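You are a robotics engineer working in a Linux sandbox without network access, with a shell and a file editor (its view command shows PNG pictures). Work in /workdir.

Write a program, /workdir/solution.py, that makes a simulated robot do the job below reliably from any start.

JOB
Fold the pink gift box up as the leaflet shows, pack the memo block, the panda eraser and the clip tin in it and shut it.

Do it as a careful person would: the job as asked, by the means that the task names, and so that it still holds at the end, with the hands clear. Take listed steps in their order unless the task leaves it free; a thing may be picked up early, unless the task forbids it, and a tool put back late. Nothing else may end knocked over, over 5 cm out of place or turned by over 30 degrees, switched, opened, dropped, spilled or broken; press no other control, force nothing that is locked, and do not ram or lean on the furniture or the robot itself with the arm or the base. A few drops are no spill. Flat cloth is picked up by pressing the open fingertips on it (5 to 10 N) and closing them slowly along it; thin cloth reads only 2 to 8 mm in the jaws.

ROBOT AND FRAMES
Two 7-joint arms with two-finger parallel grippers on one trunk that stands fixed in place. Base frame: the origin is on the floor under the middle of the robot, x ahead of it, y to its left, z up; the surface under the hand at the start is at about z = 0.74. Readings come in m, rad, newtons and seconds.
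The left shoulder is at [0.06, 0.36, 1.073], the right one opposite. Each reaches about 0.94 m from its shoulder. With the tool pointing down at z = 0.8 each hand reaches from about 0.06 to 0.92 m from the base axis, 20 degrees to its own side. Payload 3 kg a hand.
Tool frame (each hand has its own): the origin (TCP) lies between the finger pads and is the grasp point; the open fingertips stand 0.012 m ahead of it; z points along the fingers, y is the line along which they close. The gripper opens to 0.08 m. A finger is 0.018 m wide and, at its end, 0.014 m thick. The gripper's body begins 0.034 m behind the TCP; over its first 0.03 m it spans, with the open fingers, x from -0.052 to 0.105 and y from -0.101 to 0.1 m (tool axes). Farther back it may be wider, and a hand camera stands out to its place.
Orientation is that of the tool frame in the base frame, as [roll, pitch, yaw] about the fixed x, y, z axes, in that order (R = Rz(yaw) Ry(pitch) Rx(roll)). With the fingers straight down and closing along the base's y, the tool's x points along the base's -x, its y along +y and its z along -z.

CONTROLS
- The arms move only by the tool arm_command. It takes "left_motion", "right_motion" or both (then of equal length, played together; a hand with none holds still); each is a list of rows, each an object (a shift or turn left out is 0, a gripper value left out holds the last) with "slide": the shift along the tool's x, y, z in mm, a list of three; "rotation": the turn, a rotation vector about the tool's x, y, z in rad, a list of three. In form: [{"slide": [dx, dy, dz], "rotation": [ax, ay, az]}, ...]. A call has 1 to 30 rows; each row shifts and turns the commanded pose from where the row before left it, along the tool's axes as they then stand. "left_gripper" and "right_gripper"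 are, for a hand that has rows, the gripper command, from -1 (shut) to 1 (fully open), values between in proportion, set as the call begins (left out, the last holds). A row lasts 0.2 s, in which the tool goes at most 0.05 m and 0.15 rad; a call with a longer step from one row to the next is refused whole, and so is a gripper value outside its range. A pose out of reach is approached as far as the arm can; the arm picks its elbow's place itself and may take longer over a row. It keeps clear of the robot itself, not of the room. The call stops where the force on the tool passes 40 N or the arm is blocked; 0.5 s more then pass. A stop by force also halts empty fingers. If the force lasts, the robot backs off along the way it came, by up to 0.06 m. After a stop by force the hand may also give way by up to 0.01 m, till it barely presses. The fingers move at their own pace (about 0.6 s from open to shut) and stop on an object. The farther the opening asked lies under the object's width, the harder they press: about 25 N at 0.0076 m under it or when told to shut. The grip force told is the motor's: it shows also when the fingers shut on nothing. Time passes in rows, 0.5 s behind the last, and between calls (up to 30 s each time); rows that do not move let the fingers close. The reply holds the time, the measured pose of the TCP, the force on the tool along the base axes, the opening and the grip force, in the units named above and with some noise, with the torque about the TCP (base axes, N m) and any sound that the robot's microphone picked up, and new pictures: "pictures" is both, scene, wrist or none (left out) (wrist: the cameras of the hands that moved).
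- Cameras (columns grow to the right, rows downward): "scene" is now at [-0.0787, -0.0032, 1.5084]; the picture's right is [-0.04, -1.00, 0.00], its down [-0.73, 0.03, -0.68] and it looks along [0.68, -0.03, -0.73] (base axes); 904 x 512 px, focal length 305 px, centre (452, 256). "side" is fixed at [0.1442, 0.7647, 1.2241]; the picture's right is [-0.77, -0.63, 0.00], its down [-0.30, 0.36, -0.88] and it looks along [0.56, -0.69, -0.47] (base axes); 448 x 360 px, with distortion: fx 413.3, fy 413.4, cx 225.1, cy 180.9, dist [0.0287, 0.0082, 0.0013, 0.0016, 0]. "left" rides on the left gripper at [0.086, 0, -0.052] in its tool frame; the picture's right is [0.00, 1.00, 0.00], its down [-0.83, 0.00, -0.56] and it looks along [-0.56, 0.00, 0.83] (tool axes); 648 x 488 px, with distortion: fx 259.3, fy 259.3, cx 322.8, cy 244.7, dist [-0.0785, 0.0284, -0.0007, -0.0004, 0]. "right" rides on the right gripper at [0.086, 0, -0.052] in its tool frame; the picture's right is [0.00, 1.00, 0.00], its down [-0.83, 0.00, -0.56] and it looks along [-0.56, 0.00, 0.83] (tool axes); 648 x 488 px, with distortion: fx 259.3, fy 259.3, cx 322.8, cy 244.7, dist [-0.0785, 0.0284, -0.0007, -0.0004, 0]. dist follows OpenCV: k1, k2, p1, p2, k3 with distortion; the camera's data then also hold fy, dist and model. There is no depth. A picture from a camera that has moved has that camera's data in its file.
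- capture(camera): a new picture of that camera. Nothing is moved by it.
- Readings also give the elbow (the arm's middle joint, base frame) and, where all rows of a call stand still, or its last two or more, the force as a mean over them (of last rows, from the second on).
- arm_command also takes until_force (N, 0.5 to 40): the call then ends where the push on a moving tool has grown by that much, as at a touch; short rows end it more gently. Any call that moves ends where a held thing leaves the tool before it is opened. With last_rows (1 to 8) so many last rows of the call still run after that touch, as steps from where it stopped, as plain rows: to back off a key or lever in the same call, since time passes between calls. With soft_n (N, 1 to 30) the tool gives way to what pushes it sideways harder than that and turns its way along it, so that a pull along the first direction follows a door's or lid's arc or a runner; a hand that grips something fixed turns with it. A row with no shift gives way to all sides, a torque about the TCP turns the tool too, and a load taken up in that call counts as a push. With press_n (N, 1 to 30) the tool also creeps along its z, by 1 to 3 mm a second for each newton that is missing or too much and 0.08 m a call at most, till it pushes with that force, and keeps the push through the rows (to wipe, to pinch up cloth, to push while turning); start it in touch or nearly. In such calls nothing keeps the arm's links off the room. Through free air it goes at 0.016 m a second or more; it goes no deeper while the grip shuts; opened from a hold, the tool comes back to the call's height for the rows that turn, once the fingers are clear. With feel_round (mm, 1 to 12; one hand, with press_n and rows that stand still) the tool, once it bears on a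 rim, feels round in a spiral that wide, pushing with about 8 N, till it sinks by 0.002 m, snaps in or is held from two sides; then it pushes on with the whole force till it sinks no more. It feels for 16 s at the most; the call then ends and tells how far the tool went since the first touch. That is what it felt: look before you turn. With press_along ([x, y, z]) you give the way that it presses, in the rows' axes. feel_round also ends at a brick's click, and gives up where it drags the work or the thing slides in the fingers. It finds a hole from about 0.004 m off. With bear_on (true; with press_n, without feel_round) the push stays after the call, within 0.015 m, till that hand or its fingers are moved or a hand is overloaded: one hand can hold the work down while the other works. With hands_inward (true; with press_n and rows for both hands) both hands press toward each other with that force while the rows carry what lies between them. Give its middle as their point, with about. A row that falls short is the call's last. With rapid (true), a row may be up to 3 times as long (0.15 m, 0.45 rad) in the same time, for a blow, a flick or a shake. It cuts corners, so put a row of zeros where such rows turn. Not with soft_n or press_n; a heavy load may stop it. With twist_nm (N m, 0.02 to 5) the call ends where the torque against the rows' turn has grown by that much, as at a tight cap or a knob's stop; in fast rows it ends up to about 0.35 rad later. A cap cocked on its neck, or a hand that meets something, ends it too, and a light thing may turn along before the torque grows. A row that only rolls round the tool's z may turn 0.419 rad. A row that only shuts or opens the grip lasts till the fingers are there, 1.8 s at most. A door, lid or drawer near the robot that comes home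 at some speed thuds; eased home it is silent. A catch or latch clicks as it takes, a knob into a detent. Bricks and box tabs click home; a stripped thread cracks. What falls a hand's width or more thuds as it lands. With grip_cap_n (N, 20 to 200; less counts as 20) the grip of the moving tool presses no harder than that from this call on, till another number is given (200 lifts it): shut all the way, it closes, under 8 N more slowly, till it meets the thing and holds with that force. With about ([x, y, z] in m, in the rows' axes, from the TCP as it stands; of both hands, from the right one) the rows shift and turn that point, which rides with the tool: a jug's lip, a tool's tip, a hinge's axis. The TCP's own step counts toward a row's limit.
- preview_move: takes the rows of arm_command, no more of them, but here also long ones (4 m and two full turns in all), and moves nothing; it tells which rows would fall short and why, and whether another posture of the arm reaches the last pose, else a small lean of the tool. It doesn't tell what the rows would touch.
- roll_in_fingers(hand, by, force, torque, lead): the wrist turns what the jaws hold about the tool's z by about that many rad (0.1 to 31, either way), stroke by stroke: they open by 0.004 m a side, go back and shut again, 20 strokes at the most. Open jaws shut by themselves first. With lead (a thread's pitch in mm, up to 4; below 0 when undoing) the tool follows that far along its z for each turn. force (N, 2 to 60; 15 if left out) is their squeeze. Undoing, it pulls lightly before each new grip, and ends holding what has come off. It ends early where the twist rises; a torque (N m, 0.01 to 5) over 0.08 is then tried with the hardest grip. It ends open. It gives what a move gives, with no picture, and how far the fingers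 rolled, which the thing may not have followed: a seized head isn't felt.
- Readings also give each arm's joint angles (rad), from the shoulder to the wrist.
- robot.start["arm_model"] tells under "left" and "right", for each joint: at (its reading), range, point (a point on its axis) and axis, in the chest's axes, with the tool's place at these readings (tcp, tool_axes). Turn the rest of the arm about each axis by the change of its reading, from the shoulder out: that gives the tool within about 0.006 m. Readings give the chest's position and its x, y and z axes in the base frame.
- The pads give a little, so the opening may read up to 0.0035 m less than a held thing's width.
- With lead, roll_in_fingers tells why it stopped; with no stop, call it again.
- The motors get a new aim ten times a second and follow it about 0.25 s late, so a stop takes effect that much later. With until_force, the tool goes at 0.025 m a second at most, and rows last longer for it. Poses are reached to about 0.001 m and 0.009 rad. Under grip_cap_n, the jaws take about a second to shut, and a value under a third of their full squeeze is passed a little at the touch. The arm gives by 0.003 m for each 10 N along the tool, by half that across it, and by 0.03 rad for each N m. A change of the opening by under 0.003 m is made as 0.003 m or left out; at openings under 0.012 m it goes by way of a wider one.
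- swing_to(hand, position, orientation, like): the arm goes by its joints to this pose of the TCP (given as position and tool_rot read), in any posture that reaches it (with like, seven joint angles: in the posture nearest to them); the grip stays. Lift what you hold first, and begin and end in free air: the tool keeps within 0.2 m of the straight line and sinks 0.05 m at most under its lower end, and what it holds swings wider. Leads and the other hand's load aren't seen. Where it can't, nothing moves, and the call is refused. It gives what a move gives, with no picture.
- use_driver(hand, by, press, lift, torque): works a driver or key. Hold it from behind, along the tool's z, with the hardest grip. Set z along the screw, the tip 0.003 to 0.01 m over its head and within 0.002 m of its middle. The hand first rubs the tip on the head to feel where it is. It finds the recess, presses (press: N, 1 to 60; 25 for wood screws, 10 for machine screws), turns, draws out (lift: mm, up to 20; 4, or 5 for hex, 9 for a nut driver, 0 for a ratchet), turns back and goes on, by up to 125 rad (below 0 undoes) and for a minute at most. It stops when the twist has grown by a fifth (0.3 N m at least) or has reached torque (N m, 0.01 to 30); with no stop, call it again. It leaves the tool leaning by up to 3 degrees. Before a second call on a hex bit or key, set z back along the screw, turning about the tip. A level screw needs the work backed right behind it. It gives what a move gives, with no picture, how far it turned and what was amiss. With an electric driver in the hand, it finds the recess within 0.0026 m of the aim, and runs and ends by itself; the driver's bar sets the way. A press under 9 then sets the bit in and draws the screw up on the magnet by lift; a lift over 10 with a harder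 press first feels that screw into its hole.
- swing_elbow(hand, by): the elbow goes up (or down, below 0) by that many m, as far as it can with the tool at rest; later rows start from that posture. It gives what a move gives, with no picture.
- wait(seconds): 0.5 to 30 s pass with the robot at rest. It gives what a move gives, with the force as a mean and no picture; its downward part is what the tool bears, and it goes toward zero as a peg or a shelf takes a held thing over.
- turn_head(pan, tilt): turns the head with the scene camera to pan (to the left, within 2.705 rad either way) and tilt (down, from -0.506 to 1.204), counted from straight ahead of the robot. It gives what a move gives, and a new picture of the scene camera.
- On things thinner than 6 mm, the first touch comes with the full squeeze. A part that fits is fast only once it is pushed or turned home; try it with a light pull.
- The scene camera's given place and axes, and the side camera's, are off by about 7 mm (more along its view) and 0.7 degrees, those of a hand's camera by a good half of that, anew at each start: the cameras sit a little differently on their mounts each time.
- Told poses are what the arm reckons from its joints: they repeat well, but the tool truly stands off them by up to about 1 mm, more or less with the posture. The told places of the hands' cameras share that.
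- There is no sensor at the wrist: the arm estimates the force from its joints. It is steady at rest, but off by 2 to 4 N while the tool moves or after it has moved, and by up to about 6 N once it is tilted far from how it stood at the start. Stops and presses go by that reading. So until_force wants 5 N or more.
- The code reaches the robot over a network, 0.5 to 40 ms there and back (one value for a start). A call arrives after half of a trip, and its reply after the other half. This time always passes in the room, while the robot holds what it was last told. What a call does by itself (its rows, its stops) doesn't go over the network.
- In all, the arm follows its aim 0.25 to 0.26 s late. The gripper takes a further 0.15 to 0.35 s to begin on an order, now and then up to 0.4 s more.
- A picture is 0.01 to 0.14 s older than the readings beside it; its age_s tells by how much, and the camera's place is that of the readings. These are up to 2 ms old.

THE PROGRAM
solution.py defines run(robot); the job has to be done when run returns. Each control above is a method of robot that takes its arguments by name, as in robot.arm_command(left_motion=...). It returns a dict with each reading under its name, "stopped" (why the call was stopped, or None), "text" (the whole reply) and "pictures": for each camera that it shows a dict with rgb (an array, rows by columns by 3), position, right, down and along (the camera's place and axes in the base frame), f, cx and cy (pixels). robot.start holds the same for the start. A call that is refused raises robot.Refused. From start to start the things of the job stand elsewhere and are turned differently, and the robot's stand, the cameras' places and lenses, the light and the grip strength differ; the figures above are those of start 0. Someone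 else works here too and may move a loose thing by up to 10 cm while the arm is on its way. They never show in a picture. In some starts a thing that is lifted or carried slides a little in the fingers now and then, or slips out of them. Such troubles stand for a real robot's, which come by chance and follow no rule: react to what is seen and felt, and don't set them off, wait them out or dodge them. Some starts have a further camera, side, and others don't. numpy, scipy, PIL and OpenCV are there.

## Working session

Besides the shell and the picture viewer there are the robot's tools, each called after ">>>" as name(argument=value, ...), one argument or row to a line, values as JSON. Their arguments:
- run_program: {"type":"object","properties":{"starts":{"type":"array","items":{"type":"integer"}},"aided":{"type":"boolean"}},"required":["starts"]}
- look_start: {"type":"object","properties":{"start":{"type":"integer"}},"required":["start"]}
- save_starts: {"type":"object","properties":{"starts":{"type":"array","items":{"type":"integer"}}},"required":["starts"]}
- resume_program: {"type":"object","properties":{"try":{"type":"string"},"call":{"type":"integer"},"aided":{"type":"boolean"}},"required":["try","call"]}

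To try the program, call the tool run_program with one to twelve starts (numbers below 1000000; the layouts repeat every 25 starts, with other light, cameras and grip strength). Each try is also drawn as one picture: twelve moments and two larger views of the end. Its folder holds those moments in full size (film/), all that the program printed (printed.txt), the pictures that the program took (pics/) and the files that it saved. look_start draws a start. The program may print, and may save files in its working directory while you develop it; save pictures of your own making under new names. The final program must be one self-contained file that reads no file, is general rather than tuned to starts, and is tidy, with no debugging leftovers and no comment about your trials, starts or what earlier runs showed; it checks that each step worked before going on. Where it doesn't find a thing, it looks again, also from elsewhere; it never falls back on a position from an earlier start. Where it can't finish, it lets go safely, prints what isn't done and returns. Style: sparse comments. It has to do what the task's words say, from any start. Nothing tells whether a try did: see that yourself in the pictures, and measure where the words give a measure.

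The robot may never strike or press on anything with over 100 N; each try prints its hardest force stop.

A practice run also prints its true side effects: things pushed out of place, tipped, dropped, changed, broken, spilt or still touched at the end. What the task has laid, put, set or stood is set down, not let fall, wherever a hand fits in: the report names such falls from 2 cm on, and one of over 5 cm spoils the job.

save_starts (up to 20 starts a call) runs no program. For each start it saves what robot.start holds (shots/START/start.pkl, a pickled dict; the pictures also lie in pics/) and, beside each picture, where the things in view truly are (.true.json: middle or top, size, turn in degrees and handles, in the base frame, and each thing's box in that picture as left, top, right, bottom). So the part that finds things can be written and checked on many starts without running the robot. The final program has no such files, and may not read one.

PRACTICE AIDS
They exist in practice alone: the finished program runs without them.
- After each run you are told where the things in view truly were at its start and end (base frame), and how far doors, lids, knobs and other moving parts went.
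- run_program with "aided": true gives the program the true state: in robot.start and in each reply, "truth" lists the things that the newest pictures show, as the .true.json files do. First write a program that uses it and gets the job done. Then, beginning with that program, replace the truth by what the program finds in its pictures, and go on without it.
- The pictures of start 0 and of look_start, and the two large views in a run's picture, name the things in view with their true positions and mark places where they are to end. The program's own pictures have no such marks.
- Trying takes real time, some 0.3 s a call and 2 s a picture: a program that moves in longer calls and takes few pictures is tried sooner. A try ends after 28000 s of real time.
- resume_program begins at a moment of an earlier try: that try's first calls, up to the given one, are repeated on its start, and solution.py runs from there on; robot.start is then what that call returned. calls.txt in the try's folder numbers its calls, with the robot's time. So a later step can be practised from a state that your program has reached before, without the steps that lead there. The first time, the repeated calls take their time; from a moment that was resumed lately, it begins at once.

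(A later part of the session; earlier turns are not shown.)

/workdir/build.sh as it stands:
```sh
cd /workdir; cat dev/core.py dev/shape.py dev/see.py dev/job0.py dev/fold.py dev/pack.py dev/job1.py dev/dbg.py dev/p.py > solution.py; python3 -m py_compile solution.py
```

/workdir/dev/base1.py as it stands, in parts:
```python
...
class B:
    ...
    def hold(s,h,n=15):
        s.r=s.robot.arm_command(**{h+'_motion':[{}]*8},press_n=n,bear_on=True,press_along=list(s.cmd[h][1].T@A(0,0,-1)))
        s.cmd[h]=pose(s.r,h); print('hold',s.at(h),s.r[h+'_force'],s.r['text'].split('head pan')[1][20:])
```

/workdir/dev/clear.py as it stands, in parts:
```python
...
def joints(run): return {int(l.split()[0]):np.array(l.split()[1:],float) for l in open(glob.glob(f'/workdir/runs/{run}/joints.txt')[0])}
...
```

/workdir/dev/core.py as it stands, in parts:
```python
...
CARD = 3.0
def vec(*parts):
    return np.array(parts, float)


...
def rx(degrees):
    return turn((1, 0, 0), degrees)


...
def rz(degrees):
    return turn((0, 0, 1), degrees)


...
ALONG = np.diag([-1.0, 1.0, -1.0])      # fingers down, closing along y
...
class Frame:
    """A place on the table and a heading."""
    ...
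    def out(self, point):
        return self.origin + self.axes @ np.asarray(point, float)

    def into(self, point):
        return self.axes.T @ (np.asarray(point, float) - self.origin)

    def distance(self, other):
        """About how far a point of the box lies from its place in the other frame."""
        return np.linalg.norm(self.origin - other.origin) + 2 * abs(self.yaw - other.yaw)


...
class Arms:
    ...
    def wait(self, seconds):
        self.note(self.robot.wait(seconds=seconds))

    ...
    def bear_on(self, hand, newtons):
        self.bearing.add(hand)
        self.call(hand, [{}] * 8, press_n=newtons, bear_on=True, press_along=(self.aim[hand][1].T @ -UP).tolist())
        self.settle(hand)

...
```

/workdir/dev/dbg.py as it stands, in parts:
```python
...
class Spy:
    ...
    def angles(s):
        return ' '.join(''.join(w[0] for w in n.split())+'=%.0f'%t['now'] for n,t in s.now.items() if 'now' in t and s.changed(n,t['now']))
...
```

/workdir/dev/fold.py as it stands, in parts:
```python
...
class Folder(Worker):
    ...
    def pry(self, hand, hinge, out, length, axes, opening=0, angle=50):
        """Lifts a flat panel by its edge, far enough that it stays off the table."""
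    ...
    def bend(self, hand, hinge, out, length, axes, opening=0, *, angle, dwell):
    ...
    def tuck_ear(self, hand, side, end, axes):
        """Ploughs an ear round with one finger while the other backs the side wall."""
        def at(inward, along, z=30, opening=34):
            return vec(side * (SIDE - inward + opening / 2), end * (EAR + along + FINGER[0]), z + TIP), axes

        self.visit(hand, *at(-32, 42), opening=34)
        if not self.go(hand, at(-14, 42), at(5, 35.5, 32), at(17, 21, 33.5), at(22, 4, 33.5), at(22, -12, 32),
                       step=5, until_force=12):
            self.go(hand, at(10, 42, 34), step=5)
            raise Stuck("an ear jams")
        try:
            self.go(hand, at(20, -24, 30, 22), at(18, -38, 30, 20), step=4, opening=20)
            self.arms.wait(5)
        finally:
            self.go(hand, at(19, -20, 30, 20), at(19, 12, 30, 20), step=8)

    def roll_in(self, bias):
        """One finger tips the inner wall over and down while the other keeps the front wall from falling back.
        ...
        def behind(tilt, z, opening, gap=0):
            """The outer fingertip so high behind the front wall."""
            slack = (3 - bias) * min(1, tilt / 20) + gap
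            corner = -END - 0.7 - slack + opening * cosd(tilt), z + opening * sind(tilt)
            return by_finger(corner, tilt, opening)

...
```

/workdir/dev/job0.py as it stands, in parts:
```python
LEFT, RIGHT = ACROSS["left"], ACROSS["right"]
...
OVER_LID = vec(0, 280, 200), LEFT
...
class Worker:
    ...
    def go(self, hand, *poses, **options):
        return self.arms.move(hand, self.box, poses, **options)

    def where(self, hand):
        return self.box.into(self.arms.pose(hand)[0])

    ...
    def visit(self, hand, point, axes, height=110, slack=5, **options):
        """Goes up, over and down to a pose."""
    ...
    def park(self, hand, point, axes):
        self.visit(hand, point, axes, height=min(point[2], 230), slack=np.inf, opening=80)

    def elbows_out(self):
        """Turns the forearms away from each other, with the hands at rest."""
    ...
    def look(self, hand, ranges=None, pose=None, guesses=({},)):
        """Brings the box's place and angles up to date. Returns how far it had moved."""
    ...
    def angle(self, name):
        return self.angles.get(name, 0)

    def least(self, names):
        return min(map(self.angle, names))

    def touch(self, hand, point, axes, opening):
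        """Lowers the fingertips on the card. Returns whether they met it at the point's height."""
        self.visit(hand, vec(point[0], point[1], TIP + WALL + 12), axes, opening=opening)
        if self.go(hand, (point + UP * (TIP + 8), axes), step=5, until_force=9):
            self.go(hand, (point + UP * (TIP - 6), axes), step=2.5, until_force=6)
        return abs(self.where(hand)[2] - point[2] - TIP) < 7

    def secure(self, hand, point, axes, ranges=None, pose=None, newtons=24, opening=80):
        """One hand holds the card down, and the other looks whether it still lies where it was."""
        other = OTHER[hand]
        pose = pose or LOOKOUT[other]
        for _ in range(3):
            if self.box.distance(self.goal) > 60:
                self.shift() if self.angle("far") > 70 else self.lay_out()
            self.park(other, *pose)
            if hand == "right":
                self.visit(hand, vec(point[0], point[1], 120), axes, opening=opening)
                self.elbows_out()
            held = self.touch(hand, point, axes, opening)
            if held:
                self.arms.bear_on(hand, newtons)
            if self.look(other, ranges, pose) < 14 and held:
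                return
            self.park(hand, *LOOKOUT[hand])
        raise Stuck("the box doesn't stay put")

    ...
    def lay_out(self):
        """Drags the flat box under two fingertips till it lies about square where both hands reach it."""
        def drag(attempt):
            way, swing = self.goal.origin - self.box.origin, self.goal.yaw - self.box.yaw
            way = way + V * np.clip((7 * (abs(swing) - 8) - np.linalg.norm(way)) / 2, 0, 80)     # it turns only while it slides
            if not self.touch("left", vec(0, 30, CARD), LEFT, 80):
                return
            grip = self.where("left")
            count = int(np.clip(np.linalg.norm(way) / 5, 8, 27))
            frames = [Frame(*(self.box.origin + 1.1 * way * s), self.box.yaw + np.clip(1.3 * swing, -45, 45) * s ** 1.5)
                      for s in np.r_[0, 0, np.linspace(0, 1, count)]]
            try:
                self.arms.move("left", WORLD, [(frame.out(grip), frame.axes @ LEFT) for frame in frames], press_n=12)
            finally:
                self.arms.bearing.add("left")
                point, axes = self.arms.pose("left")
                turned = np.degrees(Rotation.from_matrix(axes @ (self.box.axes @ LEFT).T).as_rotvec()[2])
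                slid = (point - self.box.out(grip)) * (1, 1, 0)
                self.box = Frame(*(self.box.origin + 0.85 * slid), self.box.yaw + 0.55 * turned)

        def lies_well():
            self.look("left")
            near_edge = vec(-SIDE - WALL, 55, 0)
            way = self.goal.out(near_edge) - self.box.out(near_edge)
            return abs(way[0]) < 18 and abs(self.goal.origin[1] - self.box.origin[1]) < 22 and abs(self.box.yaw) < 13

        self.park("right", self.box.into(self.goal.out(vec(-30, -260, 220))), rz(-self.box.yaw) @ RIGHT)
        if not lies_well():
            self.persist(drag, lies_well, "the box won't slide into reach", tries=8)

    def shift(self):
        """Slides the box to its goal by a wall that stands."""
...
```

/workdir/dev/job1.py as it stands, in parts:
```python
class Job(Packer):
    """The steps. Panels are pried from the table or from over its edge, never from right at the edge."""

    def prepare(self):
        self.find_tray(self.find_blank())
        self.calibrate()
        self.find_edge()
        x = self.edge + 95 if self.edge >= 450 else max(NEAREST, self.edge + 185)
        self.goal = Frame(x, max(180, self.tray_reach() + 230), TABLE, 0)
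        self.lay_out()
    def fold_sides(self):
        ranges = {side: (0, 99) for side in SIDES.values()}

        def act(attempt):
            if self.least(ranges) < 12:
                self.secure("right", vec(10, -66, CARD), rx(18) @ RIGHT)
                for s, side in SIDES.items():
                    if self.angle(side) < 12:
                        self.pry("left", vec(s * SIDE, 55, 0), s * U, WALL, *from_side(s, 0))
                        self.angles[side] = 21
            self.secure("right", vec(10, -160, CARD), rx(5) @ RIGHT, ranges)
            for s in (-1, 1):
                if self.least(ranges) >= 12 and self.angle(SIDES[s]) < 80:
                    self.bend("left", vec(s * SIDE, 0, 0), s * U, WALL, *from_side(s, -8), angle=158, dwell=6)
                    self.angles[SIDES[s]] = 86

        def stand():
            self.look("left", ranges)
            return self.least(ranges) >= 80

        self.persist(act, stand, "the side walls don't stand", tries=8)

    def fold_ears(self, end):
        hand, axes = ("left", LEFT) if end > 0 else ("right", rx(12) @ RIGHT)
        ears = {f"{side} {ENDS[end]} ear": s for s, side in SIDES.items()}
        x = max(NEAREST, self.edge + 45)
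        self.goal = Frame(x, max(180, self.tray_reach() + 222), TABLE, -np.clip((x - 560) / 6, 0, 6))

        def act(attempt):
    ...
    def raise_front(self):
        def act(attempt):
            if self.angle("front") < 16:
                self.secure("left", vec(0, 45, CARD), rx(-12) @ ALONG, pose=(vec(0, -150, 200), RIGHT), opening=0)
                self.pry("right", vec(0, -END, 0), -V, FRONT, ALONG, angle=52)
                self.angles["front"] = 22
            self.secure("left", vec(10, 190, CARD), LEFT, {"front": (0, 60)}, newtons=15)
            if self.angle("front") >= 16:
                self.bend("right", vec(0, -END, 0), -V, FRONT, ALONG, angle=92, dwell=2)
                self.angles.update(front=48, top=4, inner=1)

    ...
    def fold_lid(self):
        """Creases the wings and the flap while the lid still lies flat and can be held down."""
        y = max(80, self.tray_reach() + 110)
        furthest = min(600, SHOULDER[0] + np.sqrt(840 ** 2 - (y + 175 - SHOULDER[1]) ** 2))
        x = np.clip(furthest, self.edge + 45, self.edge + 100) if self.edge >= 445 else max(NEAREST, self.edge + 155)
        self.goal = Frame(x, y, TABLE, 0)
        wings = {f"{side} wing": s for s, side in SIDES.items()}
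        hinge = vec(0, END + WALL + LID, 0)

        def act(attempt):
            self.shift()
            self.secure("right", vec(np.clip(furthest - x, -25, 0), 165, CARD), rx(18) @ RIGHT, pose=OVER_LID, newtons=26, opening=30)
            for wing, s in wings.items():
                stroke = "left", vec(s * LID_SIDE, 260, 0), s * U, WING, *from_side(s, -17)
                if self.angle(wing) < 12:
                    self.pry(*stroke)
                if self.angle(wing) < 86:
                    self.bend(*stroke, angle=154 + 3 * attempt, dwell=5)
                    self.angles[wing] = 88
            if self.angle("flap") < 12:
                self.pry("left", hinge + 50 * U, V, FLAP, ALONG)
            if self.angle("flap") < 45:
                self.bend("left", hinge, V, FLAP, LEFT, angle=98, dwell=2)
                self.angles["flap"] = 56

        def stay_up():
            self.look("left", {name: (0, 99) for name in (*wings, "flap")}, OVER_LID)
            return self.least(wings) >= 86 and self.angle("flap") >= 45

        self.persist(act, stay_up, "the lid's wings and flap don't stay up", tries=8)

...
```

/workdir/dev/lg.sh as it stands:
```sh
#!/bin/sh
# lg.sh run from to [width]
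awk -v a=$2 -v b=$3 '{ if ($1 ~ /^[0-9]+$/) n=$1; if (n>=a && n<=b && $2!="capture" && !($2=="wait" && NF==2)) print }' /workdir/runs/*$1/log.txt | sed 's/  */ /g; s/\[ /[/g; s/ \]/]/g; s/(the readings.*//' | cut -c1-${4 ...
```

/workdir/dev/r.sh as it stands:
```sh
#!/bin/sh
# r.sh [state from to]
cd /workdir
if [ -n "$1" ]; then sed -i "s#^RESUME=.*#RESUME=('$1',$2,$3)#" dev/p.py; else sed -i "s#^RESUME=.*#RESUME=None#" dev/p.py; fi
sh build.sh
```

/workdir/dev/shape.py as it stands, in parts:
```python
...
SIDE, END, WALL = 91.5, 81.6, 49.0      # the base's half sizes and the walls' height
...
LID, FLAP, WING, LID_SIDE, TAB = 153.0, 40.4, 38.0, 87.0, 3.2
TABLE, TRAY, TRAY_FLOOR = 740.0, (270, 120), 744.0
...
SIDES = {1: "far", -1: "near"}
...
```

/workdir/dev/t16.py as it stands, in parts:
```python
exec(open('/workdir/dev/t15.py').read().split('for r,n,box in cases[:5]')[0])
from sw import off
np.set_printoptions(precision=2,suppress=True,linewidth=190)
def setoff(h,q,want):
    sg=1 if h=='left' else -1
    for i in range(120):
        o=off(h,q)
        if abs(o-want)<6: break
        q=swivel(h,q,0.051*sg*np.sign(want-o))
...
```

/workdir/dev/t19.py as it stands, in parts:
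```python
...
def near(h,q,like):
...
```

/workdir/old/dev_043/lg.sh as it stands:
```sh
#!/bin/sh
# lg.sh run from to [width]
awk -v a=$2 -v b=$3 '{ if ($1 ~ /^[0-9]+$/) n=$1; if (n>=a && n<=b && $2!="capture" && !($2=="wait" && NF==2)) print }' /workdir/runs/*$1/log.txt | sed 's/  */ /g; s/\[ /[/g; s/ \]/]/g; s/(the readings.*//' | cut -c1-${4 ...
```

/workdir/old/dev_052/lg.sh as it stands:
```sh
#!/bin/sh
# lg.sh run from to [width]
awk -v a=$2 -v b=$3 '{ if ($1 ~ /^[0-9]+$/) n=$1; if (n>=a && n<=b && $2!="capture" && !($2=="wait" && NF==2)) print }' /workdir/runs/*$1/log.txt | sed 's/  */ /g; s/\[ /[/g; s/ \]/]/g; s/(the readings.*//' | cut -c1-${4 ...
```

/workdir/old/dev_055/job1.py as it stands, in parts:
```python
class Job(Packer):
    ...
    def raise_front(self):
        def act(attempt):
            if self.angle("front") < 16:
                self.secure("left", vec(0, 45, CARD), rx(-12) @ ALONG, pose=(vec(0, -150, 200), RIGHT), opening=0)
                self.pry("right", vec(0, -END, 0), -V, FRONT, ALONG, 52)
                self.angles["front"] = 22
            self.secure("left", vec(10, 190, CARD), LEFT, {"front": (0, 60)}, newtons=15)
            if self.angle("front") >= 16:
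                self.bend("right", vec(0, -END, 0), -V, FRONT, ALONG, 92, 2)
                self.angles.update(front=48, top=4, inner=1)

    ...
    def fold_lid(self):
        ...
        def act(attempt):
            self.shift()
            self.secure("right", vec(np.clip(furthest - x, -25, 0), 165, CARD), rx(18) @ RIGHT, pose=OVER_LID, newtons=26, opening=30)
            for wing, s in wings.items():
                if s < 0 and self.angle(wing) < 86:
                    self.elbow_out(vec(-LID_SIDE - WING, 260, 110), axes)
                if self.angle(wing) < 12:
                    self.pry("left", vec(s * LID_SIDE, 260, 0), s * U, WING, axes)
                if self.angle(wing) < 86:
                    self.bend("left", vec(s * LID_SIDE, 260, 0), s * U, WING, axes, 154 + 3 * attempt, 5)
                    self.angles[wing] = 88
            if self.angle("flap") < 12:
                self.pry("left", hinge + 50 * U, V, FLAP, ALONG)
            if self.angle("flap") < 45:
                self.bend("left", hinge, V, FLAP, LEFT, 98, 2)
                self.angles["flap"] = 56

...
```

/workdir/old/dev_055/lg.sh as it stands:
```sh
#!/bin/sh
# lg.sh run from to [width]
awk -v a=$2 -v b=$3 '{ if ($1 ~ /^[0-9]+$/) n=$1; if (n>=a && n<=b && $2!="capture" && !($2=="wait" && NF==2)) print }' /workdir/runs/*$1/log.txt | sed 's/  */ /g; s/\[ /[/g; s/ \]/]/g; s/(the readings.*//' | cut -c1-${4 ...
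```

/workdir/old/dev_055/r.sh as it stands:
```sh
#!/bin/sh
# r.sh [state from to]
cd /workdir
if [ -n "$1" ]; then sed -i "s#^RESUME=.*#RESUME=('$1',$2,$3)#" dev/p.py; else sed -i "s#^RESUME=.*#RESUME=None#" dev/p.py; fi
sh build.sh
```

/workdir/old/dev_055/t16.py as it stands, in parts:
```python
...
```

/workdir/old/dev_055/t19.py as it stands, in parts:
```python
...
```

>>> run_program(
  starts=[65,61,59,64],
  aided=true,
)

```text
start 65: the program ran to its end; ended at 98 s after 101 calls; force stops 0; side effects: none; picture: runs/059_start65/film.png
truly, at the start (base frame, m): pink gift box middle [0.573, -0.025, 0.741], turned 5.0 degrees; memo block middle [0.601, -0.338, 0.753], turned 67.0 degrees; pink gift box inside top [0.572, -0.023, 0.743], turned 5.0 degrees; panda eraser middle [0.529, -0.303, 0.752], turned 58.0 degrees; clip tin middle [0.68, -0.377, 0.753], turned 64.0 degrees; blue present tray middle [0.608, -0.341, 0.746], turned -26.0 degrees; pink gift box left back ear middle [0.448, 0.07, 0.741], turned to 0.0 degrees (shut 90.0, open 0.0); pink gift box left side middle [0.457, -0.035, 0.741], turned to 0.0 degrees (shut 90.0, open 0.0); pink gift box left lid wing middle [0.448, 0.175, 0.741], turned to 0.0 degrees (shut 90.0, open 0.0); pink gift box back wall middle [0.563, 0.081, 0.741], turned to -0.0 degrees (shut 90.0, open 0.0); pink gift box lid middle [0.554, 0.182, 0.741], turned to 0.0 degrees (shut 90.0, open 0.0); pink gift box left front ear middle [0.467, -0.142, 0.741], turned to -0.0 degrees (shut 90.0, open 0.0); pink gift box inner wall middle [0.587, -0.186, 0.741], turned to 0.0 degrees (shut 90.0, open 0.0); pink gift box wall top middle [0.585, -0.158, 0.741], turned to -0.0 degrees (shut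 90.0, open 0.0); pink gift box front wall middle [0.582, -0.131, 0.741], turned to -0.0 degrees (shut 90.0, open 0.0); pink gift box lid flap middle [0.545, 0.278, 0.741], turned to 0.0 degrees (shut 90.0, open 0.0)
truly, at the end (base frame, m): pink gift box middle [0.573, -0.025, 0.741], turned 5.0 degrees; memo block middle [0.601, -0.338, 0.753], turned 67.0 degrees; pink gift box inside top [0.572, -0.023, 0.743], turned 5.0 degrees; panda eraser middle [0.529, -0.303, 0.752], turned 58.0 degrees; clip tin middle [0.68, -0.377, 0.753], turned 64.0 degrees; pink gift box back wall middle [0.563, 0.081, 0.741], turned to -0.0 degrees (shut 90.0, open 0.0); pink gift box front wall middle [0.582, -0.131, 0.741], turned to -0.0 degrees (shut 90.0, open 0.0); pink gift box wall top middle [0.585, -0.158, 0.741], turned to -0.0 degrees (shut 90.0, open 0.0); pink gift box right back ear middle [0.679, 0.091, 0.741], turned to 0.0 degrees (shut 90.0, open 0.0); pink gift box left back ear middle [0.448, 0.07, 0.741], turned to 0.0 degrees (shut 90.0, open 0.0); pink gift box right side middle [0.688, -0.014, 0.741], turned to 0.0 degrees (shut 90.0, open 0.0); pink gift box left side middle [0.457, -0.035, 0.741], turned to 0.0 degrees (shut 90.0, open 0.0); pink gift box lid middle [0.554, 0.182, 0.741], turned to 0.0 degrees (shut 90.0, open 0.0); pink gift box inner wall middle [0.587, -0.186, 0.741], turned to 0.0 degrees (shut 90.0, open 0.0); pink gift box left front ear middle [0.467, -0.142, 0.741], turned to -0.0 degrees (shut 90.0, open 0.0); pink gift box right front ear middle [0.698, -0.121, 0.741], turned to -0.0 degrees (shut 90.0, open 0.0)
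truly, parts that move: pink gift box left back ear turns from 90 (shut) to 0 (open) degrees: 0 at the start, 0 to 0 on the way, 0 at the end; pink gift box left side turns from 90 (shut) to 0 (open) degrees: 0 at the start, 0 to 0 on the way, 0 at the end; pink gift box left lid wing turns from 90 (shut) to 0 (open) degrees: 0 at the start, 0 to 0 on the way, 0 at the end; pink gift box back wall turns from 90 (shut) to 0 (open) degrees: -0 at the start, -0 to -0 on the way, -0 at the end; pink gift box lid turns from 90 (shut) to 0 (open) degrees: 0 at the start, 0 to 0 on the way, 0 at the end; pink gift box left front ear turns from 90 (shut) to 0 (open) degrees: -0 at the start, -0 to -0 on the way, -0 at the end; pink gift box inner wall turns from 90 (shut) to 0 (open) degrees: 0 at the start, 0 to 0 on the way, 0 at the end; pink gift box wall top turns from 90 (shut) to 0 (open) degrees: -0 at the start, -0 to -0 on the way, -0 at the end
RETREAT Stuck('a pose is out of reach') call 31
RETREAT Stuck('a pose is out of reach') call 40
RETREAT Stuck('a pose is out of reach') call 49
RETREAT Stuck('a pose is out of reach') call 58
RETREAT Stuck('a pose is out of reach') call 67
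RETREAT Stuck('a pose is out of reach') call 76
RETREAT Stuck('a pose is out of reach') call 85
RETREAT Stuck('a pose is out of reach') call 94
FAILED in prepare the box won't slide into reach call 101

start 61: the program ran to its end; ended at 905 s after 485 calls; force stops 0; side effects: none; picture: runs/059_start61/film.png
truly, at the start (base frame, m): pink gift box middle [0.497, 0.073, 0.741], turned -23.0 degrees; memo block middle [0.553, -0.297, 0.753], turned 63.0 degrees; pink gift box inside top [0.498, 0.074, 0.743], turned -23.0 degrees; panda eraser middle [0.484, -0.257, 0.752], turned 54.0 degrees; clip tin middle [0.629, -0.341, 0.753], turned 60.0 degrees; pink gift box back wall middle [0.539, 0.171, 0.741], turned to -0.0 degrees (shut 90.0, open 0.0); blue present tray middle [0.56, -0.301, 0.746], turned -30.0 degrees; pink gift box right side middle [0.604, 0.028, 0.741], turned to 0.0 degrees (shut 90.0, open 0.0); pink gift box right back ear middle [0.645, 0.125, 0.741], turned to 0.0 degrees (shut 90.0, open 0.0); pink gift box left side middle [0.39, 0.118, 0.741], turned to 0.0 degrees (shut 90.0, open 0.0); pink gift box left back ear middle [0.432, 0.215, 0.741], turned to 0.0 degrees (shut 90.0, open 0.0); pink gift box front wall middle [0.456, -0.025, 0.741], turned to -0.0 degrees (shut 90.0, open 0.0); pink gift box lid middle [0.578, 0.264, 0.741], turned to 0.0 degrees (shut 90.0, open 0.0); pink gift box wall top middle [0.445, -0.051, 0.741], turned to -0.0 degrees (shut 90.0, open 0.0); pink gift box right front ear middle [0.562, -0.071, 0.741], turned to -0.0 degrees (shut 90.0, open 0.0); pink gift box right lid wing middle [0.677, 0.225, 0.741], turned to 0.0 degrees (shut 90.0, open 0.0)
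truly, at the end (base frame, m): pink gift box middle [0.562, 0.076, 0.741], turned -1.0 degrees; memo block middle [0.596, 0.093, 0.752], turned 90.0 degrees; pink gift box inside top [0.562, 0.077, 0.743], turned -1.0 degrees; panda eraser middle [0.561, 0.042, 0.751], turned 180.0 degrees; clip tin middle [0.524, 0.092, 0.752], turned 60.0 degrees; pink gift box wall top middle [0.561, -0.003, 0.791], turned to 80.3 degrees (shut 90.0, open 0.0); pink gift box front wall middle [0.561, -0.006, 0.766], turned to 89.5 degrees (shut 90.0, open 0.0); pink gift box inner wall middle [0.561, 0.001, 0.768], turned to 98.8 degrees (shut 90.0, open 0.0); pink gift box lid flap middle [0.561, 0.005, 0.765], turned to 85.5 degrees (shut 90.0, open 0.0); pink gift box right front ear middle [0.624, -0.004, 0.766], turned to 89.6 degrees (shut 90.0, open 0.0); pink gift box left front ear middle [0.499, -0.002, 0.766], turned to 89.6 degrees (shut 90.0, open 0.0); pink gift box lid middle [0.562, 0.083, 0.788], turned to 94.2 degrees (shut 90.0, open 0.0); pink gift box left lid wing middle [0.475, 0.081, 0.769], turned to 88.0 degrees (shut 90.0, open 0.0); pink gift box left side middle [0.47, 0.077, 0.766], turned to 89.5 degrees (shut 90.0, open 0.0); pink gift box left back ear middle [0.499, 0.155, 0.766], turned to 89.8 degrees (shut 90.0, open 0.0); pink gift box back wall middle [0.563, 0.158, 0.766], turned to 87.6 degrees (shut 90.0, open 0.0)
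truly, parts that move: pink gift box back wall turns from 90 (shut) to 0 (open) degrees: -0 at the start, -5.8 to 90.6 on the way, 87.6 at the end; pink gift box right side turns from 90 (shut) to 0 (open) degrees: 0 at the start, 0 to 148.3 on the way, 89.5 at the end; pink gift box right back ear turns from 90 (shut) to 0 (open) degrees: 0 at the start, -27.9 to 157.8 on the way, 89.8 at the end; pink gift box left side turns from 90 (shut) to 0 (open) degrees: 0 at the start, 0 to 146.7 on the way, 89.5 at the end; pink gift box left back ear turns from 90 (shut) to 0 (open) degrees: 0 at the start, -24.5 to 157.6 on the way, 89.8 at the end; pink gift box front wall turns from 90 (shut) to 0 (open) degrees: -0 at the start, -1.2 to 90.7 on the way, 89.5 at the end; pink gift box lid turns from 90 (shut) to 0 (open) degrees: 0 at the start, -0.5 to 94.2 on the way, 94.2 at the end; pink gift box wall top turns from 90 (shut) to 0 (open) degrees: -0 at the start, -0.4 to 98 on the way, 80.3 at the end
all done t=905

start 59: the program ran to its end; ended at 1024 s after 568 calls; force stops 0; side effects: none; picture: runs/059_start59/film.png
truly, at the start (base frame, m): pink gift box middle [0.707, 0.237, 0.741], turned -5.0 degrees; memo block middle [0.682, -0.128, 0.753], turned -43.0 degrees; pink gift box inside top [0.707, 0.238, 0.743], turned -5.0 degrees; panda eraser middle [0.74, -0.073, 0.752], turned -52.0 degrees; clip tin middle [0.619, -0.19, 0.753], turned -46.0 degrees; pink gift box left side middle [0.591, 0.246, 0.741], turned to 0.0 degrees (shut 90.0, open 0.0); pink gift box left front ear middle [0.582, 0.139, 0.741], turned to -0.0 degrees (shut 90.0, open 0.0); pink gift box front wall middle [0.698, 0.131, 0.741], turned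 to -0.0 degrees (shut 90.0, open 0.0); pink gift box left back ear middle [0.6, 0.352, 0.741], turned to 0.0 degrees (shut 90.0, open 0.0); pink gift box wall top middle [0.696, 0.103, 0.741], turned to -0.0 degrees (shut 90.0, open 0.0); pink gift box inner wall middle [0.693, 0.076, 0.741], turned to -0.0 degrees (shut 90.0, open 0.0); pink gift box back wall middle [0.715, 0.343, 0.741], turned to -0.0 degrees (shut 90.0, open 0.0); pink gift box left lid wing middle [0.618, 0.455, 0.741], turned to 0.0 degrees (shut 90.0, open 0.0); pink gift box right side middle [0.822, 0.227, 0.741], turned to 0.0 degrees (shut 90.0, open 0.0); pink gift box right front ear middle [0.813, 0.12, 0.741], turned to -0.0 degrees (shut 90.0, open 0.0); blue present tray middle [0.676, -0.134, 0.746], turned -136.0 degrees
truly, at the end (base frame, m): pink gift box middle [0.609, 0.134, 0.741], turned -1.0 degrees; memo block middle [0.646, 0.15, 0.752], turned -91.0 degrees; pink gift box inside top [0.609, 0.135, 0.743], turned -1.0 degrees; panda eraser middle [0.608, 0.102, 0.751], turned -1.0 degrees; clip tin middle [0.575, 0.152, 0.752], turned -67.0 degrees; pink gift box wall top middle [0.608, 0.055, 0.791], turned to 80.3 degrees (shut 90.0, open 0.0); pink gift box front wall middle [0.608, 0.052, 0.766], turned to 89.5 degrees (shut 90.0, open 0.0); pink gift box inner wall middle [0.608, 0.059, 0.768], turned to 98.8 degrees (shut 90.0, open 0.0); pink gift box lid flap middle [0.608, 0.063, 0.764], turned to 84.9 degrees (shut 90.0, open 0.0); pink gift box right front ear middle [0.671, 0.054, 0.766], turned to 89.6 degrees (shut 90.0, open 0.0); pink gift box left front ear middle [0.546, 0.056, 0.766], turned to 89.6 degrees (shut 90.0, open 0.0); blue present tray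 middle [0.676, -0.134, 0.746], turned -136.0 degrees; pink gift box lid middle [0.609, 0.141, 0.787], turned to 94.8 degrees (shut 90.0, open 0.0); pink gift box left lid wing middle [0.522, 0.139, 0.768], turned to 87.9 degrees (shut 90.0, open 0.0); pink gift box left side middle [0.518, 0.135, 0.766], turned to 89.7 degrees (shut 90.0, open 0.0); pink gift box left back ear middle [0.546, 0.213, 0.766], turned to 89.8 degrees (shut 90.0, open 0.0)
truly, parts that move: pink gift box left side turns from 90 (shut) to 0 (open) degrees: 0 at the start, -0.1 to 146.8 on the way, 89.7 at the end; pink gift box left front ear turns from 90 (shut) to 0 (open) degrees: -0 at the start, -24.5 to 157.7 on the way, 89.6 at the end; pink gift box front wall turns from 90 (shut) to 0 (open) degrees: -0 at the start, -1.6 to 90.8 on the way, 89.5 at the end; pink gift box left back ear turns from 90 (shut) to 0 (open) degrees: 0 at the start, -24.8 to 156.7 on the way, 89.8 at the end; pink gift box wall top turns from 90 (shut) to 0 (open) degrees: -0 at the start, -0.5 to 98.3 on the way, 80.3 at the end; pink gift box inner wall turns from 90 (shut) to 0 (open) degrees: -0 at the start, -0 to 109.9 on the way, 98.8 at the end; pink gift box back wall turns from 90 (shut) to 0 (open) degrees: -0 at the start, -5.5 to 90.5 on the way, 87.6 at the end; pink gift box left lid wing turns from 90 (shut) to 0 (open) degrees: 0 at the start, -0.7 to 151.2 on the way, 87.9 at the end
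all done t=1024

start 64: the program ran to its end; ended at 1105 s after 625 calls; force stops 0; side effects: none; picture: runs/059_start64/film.png
truly, at the start (base frame, m): pink gift box middle [0.647, 0.138, 0.741], turned -6.0 degrees; memo block middle [0.646, -0.229, 0.753], turned -176.0 degrees; pink gift box inside top [0.648, 0.14, 0.743], turned -6.0 degrees; panda eraser middle [0.648, -0.309, 0.752], turned 175.0 degrees; clip tin middle [0.644, -0.141, 0.753], turned -179.0 degrees; blue present tray middle [0.646, -0.221, 0.746], turned 91.0 degrees; pink gift box left side middle [0.532, 0.149, 0.741], turned to 0.0 degrees (shut 90.0, open 0.0); pink gift box left back ear middle [0.542, 0.254, 0.741], turned to 0.0 degrees (shut 90.0, open 0.0); pink gift box back wall middle [0.658, 0.244, 0.741], turned to -0.0 degrees (shut 90.0, open 0.0); pink gift box left front ear middle [0.522, 0.042, 0.741], turned to -0.0 degrees (shut 90.0, open 0.0); pink gift box front wall middle [0.637, 0.032, 0.741], turned to -0.0 degrees (shut 90.0, open 0.0); pink gift box wall top middle [0.634, 0.004, 0.741], turned to -0.0 degrees (shut 90.0, open 0.0); pink gift box inner wall middle [0.632, -0.023, 0.741], turned to 0.0 degrees (shut 90.0, open 0.0); pink gift box right side middle [0.763, 0.127, 0.741], turned to 0.0 degrees (shut 90.0, open 0.0); pink gift box left lid wing middle [0.562, 0.358, 0.741], turned to 0.0 degrees (shut 90.0, open 0.0); pink gift box lid middle [0.667, 0.344, 0.741], turned to 0.0 degrees (shut 90.0, open 0.0)
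truly, at the end (base frame, m): pink gift box middle [0.611, 0.074, 0.741], turned 1.0 degrees; memo block middle [0.644, 0.09, 0.752], turned 91.0 degrees; pink gift box inside top [0.611, 0.076, 0.743], turned 1.0 degrees; panda eraser middle [0.611, 0.04, 0.751], turned -179.0 degrees; clip tin middle [0.573, 0.09, 0.752], turned 158.0 degrees; pink gift box wall top middle [0.612, -0.004, 0.791], turned to 79.5 degrees (shut 90.0, open 0.0); pink gift box front wall middle [0.612, -0.007, 0.766], turned to 89.5 degrees (shut 90.0, open 0.0); pink gift box inner wall middle [0.612, 0.0, 0.768], turned to 99.5 degrees (shut 90.0, open 0.0); pink gift box lid flap middle [0.612, 0.004, 0.766], turned to 85.5 degrees (shut 90.0, open 0.0); pink gift box left front ear middle [0.549, -0.005, 0.766], turned to 89.6 degrees (shut 90.0, open 0.0); pink gift box right front ear middle [0.674, -0.003, 0.766], turned to 89.6 degrees (shut 90.0, open 0.0); blue present tray middle [0.646, -0.221, 0.746], turned 91.0 degrees; pink gift box lid middle [0.61, 0.081, 0.788], turned to 94.2 degrees (shut 90.0, open 0.0); pink gift box left lid wing middle [0.523, 0.077, 0.769], turned to 88.1 degrees (shut 90.0, open 0.0); pink gift box left side middle [0.519, 0.073, 0.766], turned to 89.5 degrees (shut 90.0, open 0.0); pink gift box left back ear middle [0.545, 0.152, 0.766], turned to 89.7 degrees (shut 90.0, open 0.0)
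truly, parts that move: pink gift box left side turns from 90 (shut) to 0 (open) degrees: 0 at the start, -0.2 to 146.7 on the way, 89.5 at the end; pink gift box left back ear turns from 90 (shut) to 0 (open) degrees: 0 at the start, -24.5 to 156.8 on the way, 89.7 at the end; pink gift box back wall turns from 90 (shut) to 0 (open) degrees: -0 at the start, -9.2 to 90.5 on the way, 87.6 at the end; pink gift box left front ear turns from 90 (shut) to 0 (open) degrees: -0 at the start, -24.1 to 156.9 on the way, 89.6 at the end; pink gift box front wall turns from 90 (shut) to 0 (open) degrees: -0 at the start, -0.2 to 90.7 on the way, 89.5 at the end; pink gift box wall top turns from 90 (shut) to 0 (open) degrees: -0 at the start, -0.4 to 98.1 on the way, 79.5 at the end; pink gift box inner wall turns from 90 (shut) to 0 (open) degrees: 0 at the start, 0 to 110.1 on the way, 99.5 at the end; pink gift box right side turns from 90 (shut) to 0 (open) degrees: 0 at the start, 0 to 148.4 on the way, 89.5 at the end
all done t=1105
```

```bash
cd /workdir; dev/lg.sh 059_start65 20 40 330 | head -16; for r in 61 59 64; do echo == $r; grep -E "STAGE" runs/059_start$r/log.txt | awk '{printf "%s@%s ",$2,$(NF-1)}'; echo; done; dev/lg.sh 059_start64 30 110 120 | grep -E "FIT|^[0-9]+ l \[(1[0-9][0-9]|[5-9][0-9])|ls=" | head -40
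```

```text
CAL [0.25, -0.93, -1.85, -0.36, -0.43, 0.09] [-0.61, 2.58, -0.13, 0.14, -0.2, -0.14] err [-0.4 -0.2] 0.2
22 r [-54.4 -256.2 219.1] F [-1 1 1] w80 |o1 [1 0 1] -0 
23 l [-0.8 69.8 198.9] F [-1 1 -1] w80 |o2 [1 0 1] -0 
26 r [-16.7 -53.5 218.9] F [0 3 0] w80 |o2 [1 0 1] -0 
27 l [-0.2 70.4 198.9] F [0 0 -1] w80 |o3 [1 0 1] -0 
FIT v9 left good 162 0.83 at [572.3 -25.1] 5.2 doubt [0.2 0.2 0.1] err [-0.4 -0.1] 0.1 
30 l [-0.2 44.6 141.2] e[-0.2 14.6 68.5] F [0 0 -1] w80 |o2 [1 0 1] -0 left hand out of reach, approached as far as the arm can: row 4 (row 4: the arm would meet the other arm; short by 0.033 m and 0.0 rad)
31 l [-0.2 44.6 141.3] e[-0.2 14.6 68.6] F [0 0 -1] w80 |o2 [1 0 1] -0 left hand out of reach, approached as far as the arm can: row 1 (row 1: the arm would meet the other arm; short by 0.023 m and 0.0 rad)
RETREAT Stuck('a pose is out of reach') call 31
32 l [-0.6 45. 150.1] F [1 0 -1] w80 |o2 [1 0 1] -0 
33 r [-16.6 -54.1 219.] F [0 2 1] w80 |o1 [1 0 1] -0 
34 l [-0.5 44.9 150.] F [1 0 -1] w80 |o2 [1 0 1] -0 
35 r [-16.6 -54.1 219.] F [0 2 1] w80 |o1 [1 0 1] -0 
36 l [0.1 70.4 200.] F [-1 1 -2] w80 |o2 [1 0 1] -0 
FIT v10 left good 162 0.83 at [572.4 -25.3] 5.2 doubt [0.1 0.2 0.1] err [-0.3 -0.3] 0.1 
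39 l [-0.1 44.8 144.4] e[-0.1 14.8 71.7] F [0 0 0] w80 |o1 [1 0 1] -0 left hand out of reach, approached as far as the arm can: row 3 (row 3: the arm would meet the other arm; short by 0.004 m and 0.0 rad)
== 61
prepare@0 fold_sides@37 fold_ears@131 fold_ears@163 raise_front@185 roll_front@224 fold_lid@250 fold_back@345 pack_all@369 shut@442 
== 59
prepare@0 fold_sides@45 fold_ears@180 fold_ears@212 raise_front@234 roll_front@274 fold_lid@301 fold_back@409 pack_all@443 shut@516 
== 64
prepare@0 fold_sides@37 fold_ears@241 fold_ears@273 raise_front@295 roll_front@334 fold_lid@374 fold_back@483 pack_all@507 shut@581 
FIT v10 left good 160 0.83 at [606.5 172.6] -4.6 doubt [0.1 0.2 0.1] err [-0.1 -0.8] -0.0 
FIT v11 left good 141 0.73 at [607.1 172.8] -4.6 doubt [0.1 0.2 0.1] err [-0.2 -1.2] -0.0 
47 l [109.6 55.6 32.1] e[1.2 0.6 1.6] F [0 -2 2] w80 |o24 [1 1 1] -0 
48 l [109. 55.3 22.2] e[0.6 0.3 1.7] F [0 -1 2] w80 |o24 [1 1 1] -0 
49 l [108.2 55.1 15.] e[-0.2 0.1 4.5] F [1 0 1] w80 |o24 [1 1 1] -0 TOUCH
50 l [109.5 54.8 15.4] F [1 -1 1] w80 |o24 [1 1 1] -0 
51 l [109.3 54.9 15.5] F [0 -1 1] w80 |o24 [1 1 1] -0 
52 l [101. 55.5 15.2] e[7.6 0.5 -0.3] F [3 1 2] w80 |o24 [1 1 1] 1 TOUCH
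53 l [99.4 55.5 15.5] e[3.4 0.5 1.2] F [9 0 -2] w80 |o24 [0 2 1] 1 
54 l [99.2 55.7 15.7] e[3.7 0.7 1.] F [10 1 -2] w80 |o24 [0 2 1] 1 rs=1 
55 l [94. 54.6 29.2] F [2 0 -2] w80 |o24 [-1 2 1] 1 rs=0 
56 l [87.6 54.9 41.8] F [1 -2 -1] w80 |o23 [-1 2 1] 1 
57 l [77.8 54.9 52.4] F [0 0 -1] w80 |o23 [-1 2 1] 1 
59 l [109.4 55.1 41.5] F [-2 0 0] w80 |o24 [-1 2 1] 1 
68 l [-150.8 55.3 20.7] e[-3.3 0.3 -2.4] F [-6 2 -4] w0 |o23 [3 2 3] -0 1 fw=1 ls=11 rfe=1 bw=-1 
69 l [-145.6 55.4 32.7] e[-4.1 0.4 -3.2] F [-8 4 -3] w0 |o23 [4 2 4] -0 2 fw=3 ls=23 rfe=2 lfe=1 
70 l [-134.6 55.6 45.2] e[-2.5 0.6 -1.3] F [-7 3 -1] w0 |o22 [4 3 1] -0 fw=1 ls=47 rfe=1 bw=-0 
72 l [-162.5 54.2 37.8] F [0 -1 0] w1 |o25 [4 2 1] -0 ls=22 
FIT v12 left good 158 0.82 at [611.3 174.4] -4.9 doubt [0.3 0.3 0.1] err [-0.5 -0.6] 0.0 far=-0(0.0) near=20(21.5)
FIT v13 left good 155 0.82 at [611.1 174.3] -4.9 doubt [0.3 0.3 0.1] err [-0.7 -0.8] 0.0 far=-0(0.0) near=17(21.5)
FIT v14 left good 136 0.71 at [611.7 174.5] -4.9 doubt [0.3 0.3 0.1] err [-0.3 -0.6] 0.0 
96 l [108.2 52.9 30.] e[-0.2 -2.1 -0.5] F [1 0 0] w80 |o25 [0 1 1] -0 
97 l [108.9 52.9 19.7] e[0.5 -2.1 -0.8] F [-1 0 2] w80 |o25 [0 1 1] -0 
98 l [107.9 53. 15.4] e[-0.5 -2. 4.9] F [-1 0 1] w80 |o25 [0 1 1] -0 TOUCH
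99 l [109.2 55.3 16.5] F [-2 -1 0] w80 |o24 [0 1 1] -0 
100 l [108.8 55.6 15.7] F [-2 -1 1] w80 |o25 [0 1 1] -0 
101 l [101.3 54.8 16.] e[7.9 -0.2 0.1] F [3 1 1] w80 |o25 [0 1 1] -0 TOUCH
102 l [100.3 56.5 15.5] e[3.9 1.5 0.8] F [9 1 1] w80 |o24 [0 2 1] 1 
103 l [99.8 56.8 15.8] e[3.4 1.8 0.7] F [9 1 0] w80 |o24 [0 2 1] 1 rs=1 
104 l [97.5 57.1 29.] e[3.2 2.1 -0.5] F [9 2 -3] w80 |o24 [-1 1 2] 1 1 fw=1 rs=14 bw=-1 
105 l [89.2 55.7 41.8] F [0 -1 0] w80 |o23 [-1 1 1] 1 rs=0 bw=-0 
106 l [79.5 55.2 53.3] F [-1 -2 -1] w80 |o23 [-1 2 1] 1 
108 l [110.3 56. 41.1] F [0 -1 -1] w80 |o22 [-1 2 1] 1 
```

```bash
cd /workdir; cat > dev/t24.py <<'EOF'
exec(open('/workdir/dev/t19.py').read().split("for run,ns")[0])
like=np.array([0.58,1.0,0.4,1.2,-0.25,0.6,-0.68]); J=joints('057_start58')
def trial(name,n,o,hold,poses):
    P=lambda u,v,z:(np.array([*o,740])+[u,v,z])/1000
    qr=near('right',ik2('right',P(*hold[0]),hold[1],J[n][7:]),like); ql=J[n][:7]; g=[]
    for p,R in poses: ql=ik2('left',P(*p),R,ql); ql=ik2('left',P(*p),R,ql); g.append(gap(ql,qr)[0])
    print(name,o,g)
for x in (552,520,482):
    trial('pry',52,(x,180),((10,-66,17),rx(18)@RIGHT),[((0,70,200),LEFT),((161,55,110),LEFT),((161,55,12),LEFT),((130,55,50),LEFT)])
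    trial('bend',52,(x,180),((10,-160,17),rx(5)@RIGHT),[((0,70,200),LEFT),((161,0,18),rx(-8)@LEFT),((105,0,54),rx(-8)@LEFT),((68,0,34),rx(-8)@LEFT)])
for x in (552,530,512):
    Q=rx(-17)@LEFT
    trial('wing',255,(x,80),((0,165,17),rx(18)@RIGHT),[((0,280,200),LEFT),((145,254,110),Q),((145,254,12),Q),((105,254,43),Q),((72,254,28),Q)])
EOF
python dev/t24.py
```

```text
pry (552, 180) [132, 73, 40, 45]
bend (552, 180) [169, 60, 60, 64]
pry (520, 180) [132, 74, 41, 47]
bend (520, 180) [170, 61, 61, 65]
pry (482, 180) [132, 75, 44, 50]
bend (482, 180) [170, 61, 62, 66]
wing (552, 80) [111, 87, 50, 41, 27]
wing (530, 80) [111, 87, 51, 41, 26]
wing (512, 80) [111, 87, 51, 41, 26]
```

```bash
cd /workdir; python - <<'EOF'
def sub(f,a,b):
    s=open('dev/'+f).read(); assert s.count(a)==1,(f,a); open('dev/'+f,'w').write(s.replace(a,b))
def between(f,a,b,new):
    s=open('dev/'+f).read(); assert s.count(a)==1,(f,a); i=s.index(a); j=s.index(b,i); open('dev/'+f,'w').write(s[:i]+new+s[j:])
import shutil
shutil.copy('old/dev_055/fold.py','dev/fold.py')
sub('fold.py','''        self.go(hand, at(20, -24, 30, 22), at(18, -38, 30, 20), step=4, opening=20)
        self.arms.wait(5)
        self.go(hand, at(19, -20, 30, 20), at(19, 12, 30, 20), step=8)
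''','''        try:
            self.go(hand, at(20, -24, 30, 22), at(18, -38, 30, 20), step=4, opening=20)
            self.arms.wait(5)
        finally:
            self.go(hand, at(19, -20, 30, 20), at(19, 12, 30, 20), step=8)
''')
sub('job1.py','FRONT, ALONG, angle=52)','FRONT, ALONG, 52)')
sub('job1.py','FRONT, ALONG, angle=92, dwell=2)','FRONT, ALONG, 92, 2)')
sub('job1.py','FLAP, LEFT, angle=98, dwell=2)','FLAP, LEFT, 98, 2)')
sub('job1.py','''    """The steps. Panels are pried from the table or from over its edge, never from right at the edge."""''','''    """The steps. Near panels are pried from the table or from over its edge, never from right at the edge.

    For far panels the box is kept near that edge, so that the hand stays off the leaflet behind."""''')
between('job1.py','''        ranges = {side: (0, 99)''','''        def stand():''','''        ranges = {side: (0, 99) for side in SIDES.values()}
        goals = {-1: self.goal, 1: Frame(min(self.goal.origin[0], self.edge + 125), self.goal.origin[1], TABLE, 0)}

        def hold(s, on_base):
            if goals[s].distance(self.goal) > 1:
                self.goal = goals[s]
                self.fetch()
            if on_base:
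                self.secure("right", vec(10, -66, CARD), rx(18) @ RIGHT)
            else:
                self.secure("right", vec(10, -160, CARD), rx(5) @ RIGHT, ranges)

        def act(attempt):
            for s in (-1, 1):
                if self.angle(SIDES[s]) < 12:
                    hold(s, self.angle("far") < 40)
                    self.pry("left", vec(s * SIDE, 55, 0), s * U, WALL, LEFT)
                    self.angles[SIDES[s]] = 21
            for s in (1, -1):
                if self.angle(SIDES[s]) < 80:
                    hold(s, False)
                    if self.least(ranges) < 12:
                        return
                    self.bend("left", vec(s * SIDE, 0, 0), s * U, WALL, rx(-8) @ LEFT, 158, 6)
                    self.angles[SIDES[s]] = 86

''')
between('job1.py','''        self.goal = Frame(x, y, TABLE, 0)
        wings''','''            if self.angle("flap") < 12:''','''        wings = {f"{side} wing": s for s, side in SIDES.items()}
        hinge, axes = vec(0, END + WALL + LID, 0), rx(-17) @ LEFT

        def hold(x):
            self.goal = Frame(x, y, TABLE, 0)
            self.shift()
            self.secure("right", vec(np.clip(furthest - x, -25, 0), 165, CARD), rx(18) @ RIGHT, pose=OVER_LID, newtons=26, opening=30)

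        def act(attempt):
            for wing, s in wings.items():
                if self.angle(wing) < 86:
                    hold(min(x, self.edge + 155) if s > 0 else x)
                    if self.angle(wing) < 12:
                        self.pry("left", vec(s * LID_SIDE, 260, 0), s * U, WING, axes)
                    self.bend("left", vec(s * LID_SIDE, 260, 0), s * U, WING, axes, 154 + 3 * attempt, 5)
                    self.angles[wing] = 88
            if self.angle("flap") < 45:
                hold(x)
''')
between('job0.py','''            if self.box.distance(self.goal) > 60:''','''            if self.look(other, ranges, pose) < 14''','''            if self.box.distance(self.goal) > 60:
                self.fetch()
            held = hand in self.arms.bearing and np.linalg.norm((self.where(hand) - point)[:2]) < 10
            if not held:
                self.park(other, *pose)
                if hand == "right":
                    self.visit(hand, vec(point[0], point[1], 120), axes, opening=opening)
                    self.elbows_out()
                held = self.touch(hand, point, axes, opening)
                if held:
                    self.arms.bear_on(hand, newtons)
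''')
sub('job0.py','''        self.park("right", self.box.into(self.goal.out(vec(-30, -260, 220))), rz(-self.box.yaw) @ RIGHT)''','''        aside = np.minimum(self.goal.origin, self.box.origin) + (-30, -260, 220)
        self.park("right", self.box.into(aside), rz(-self.box.yaw) @ RIGHT)''')
s=open('dev/job0.py').read().rstrip('\n')+'''

    def fetch(self):
        if self.angle("far") > 70:
            self.shift()
        else:
            self.lay_out()
'''
open('dev/job0.py','w').write(s)
EOF
dev/r.sh
```

```text
(no output)
```

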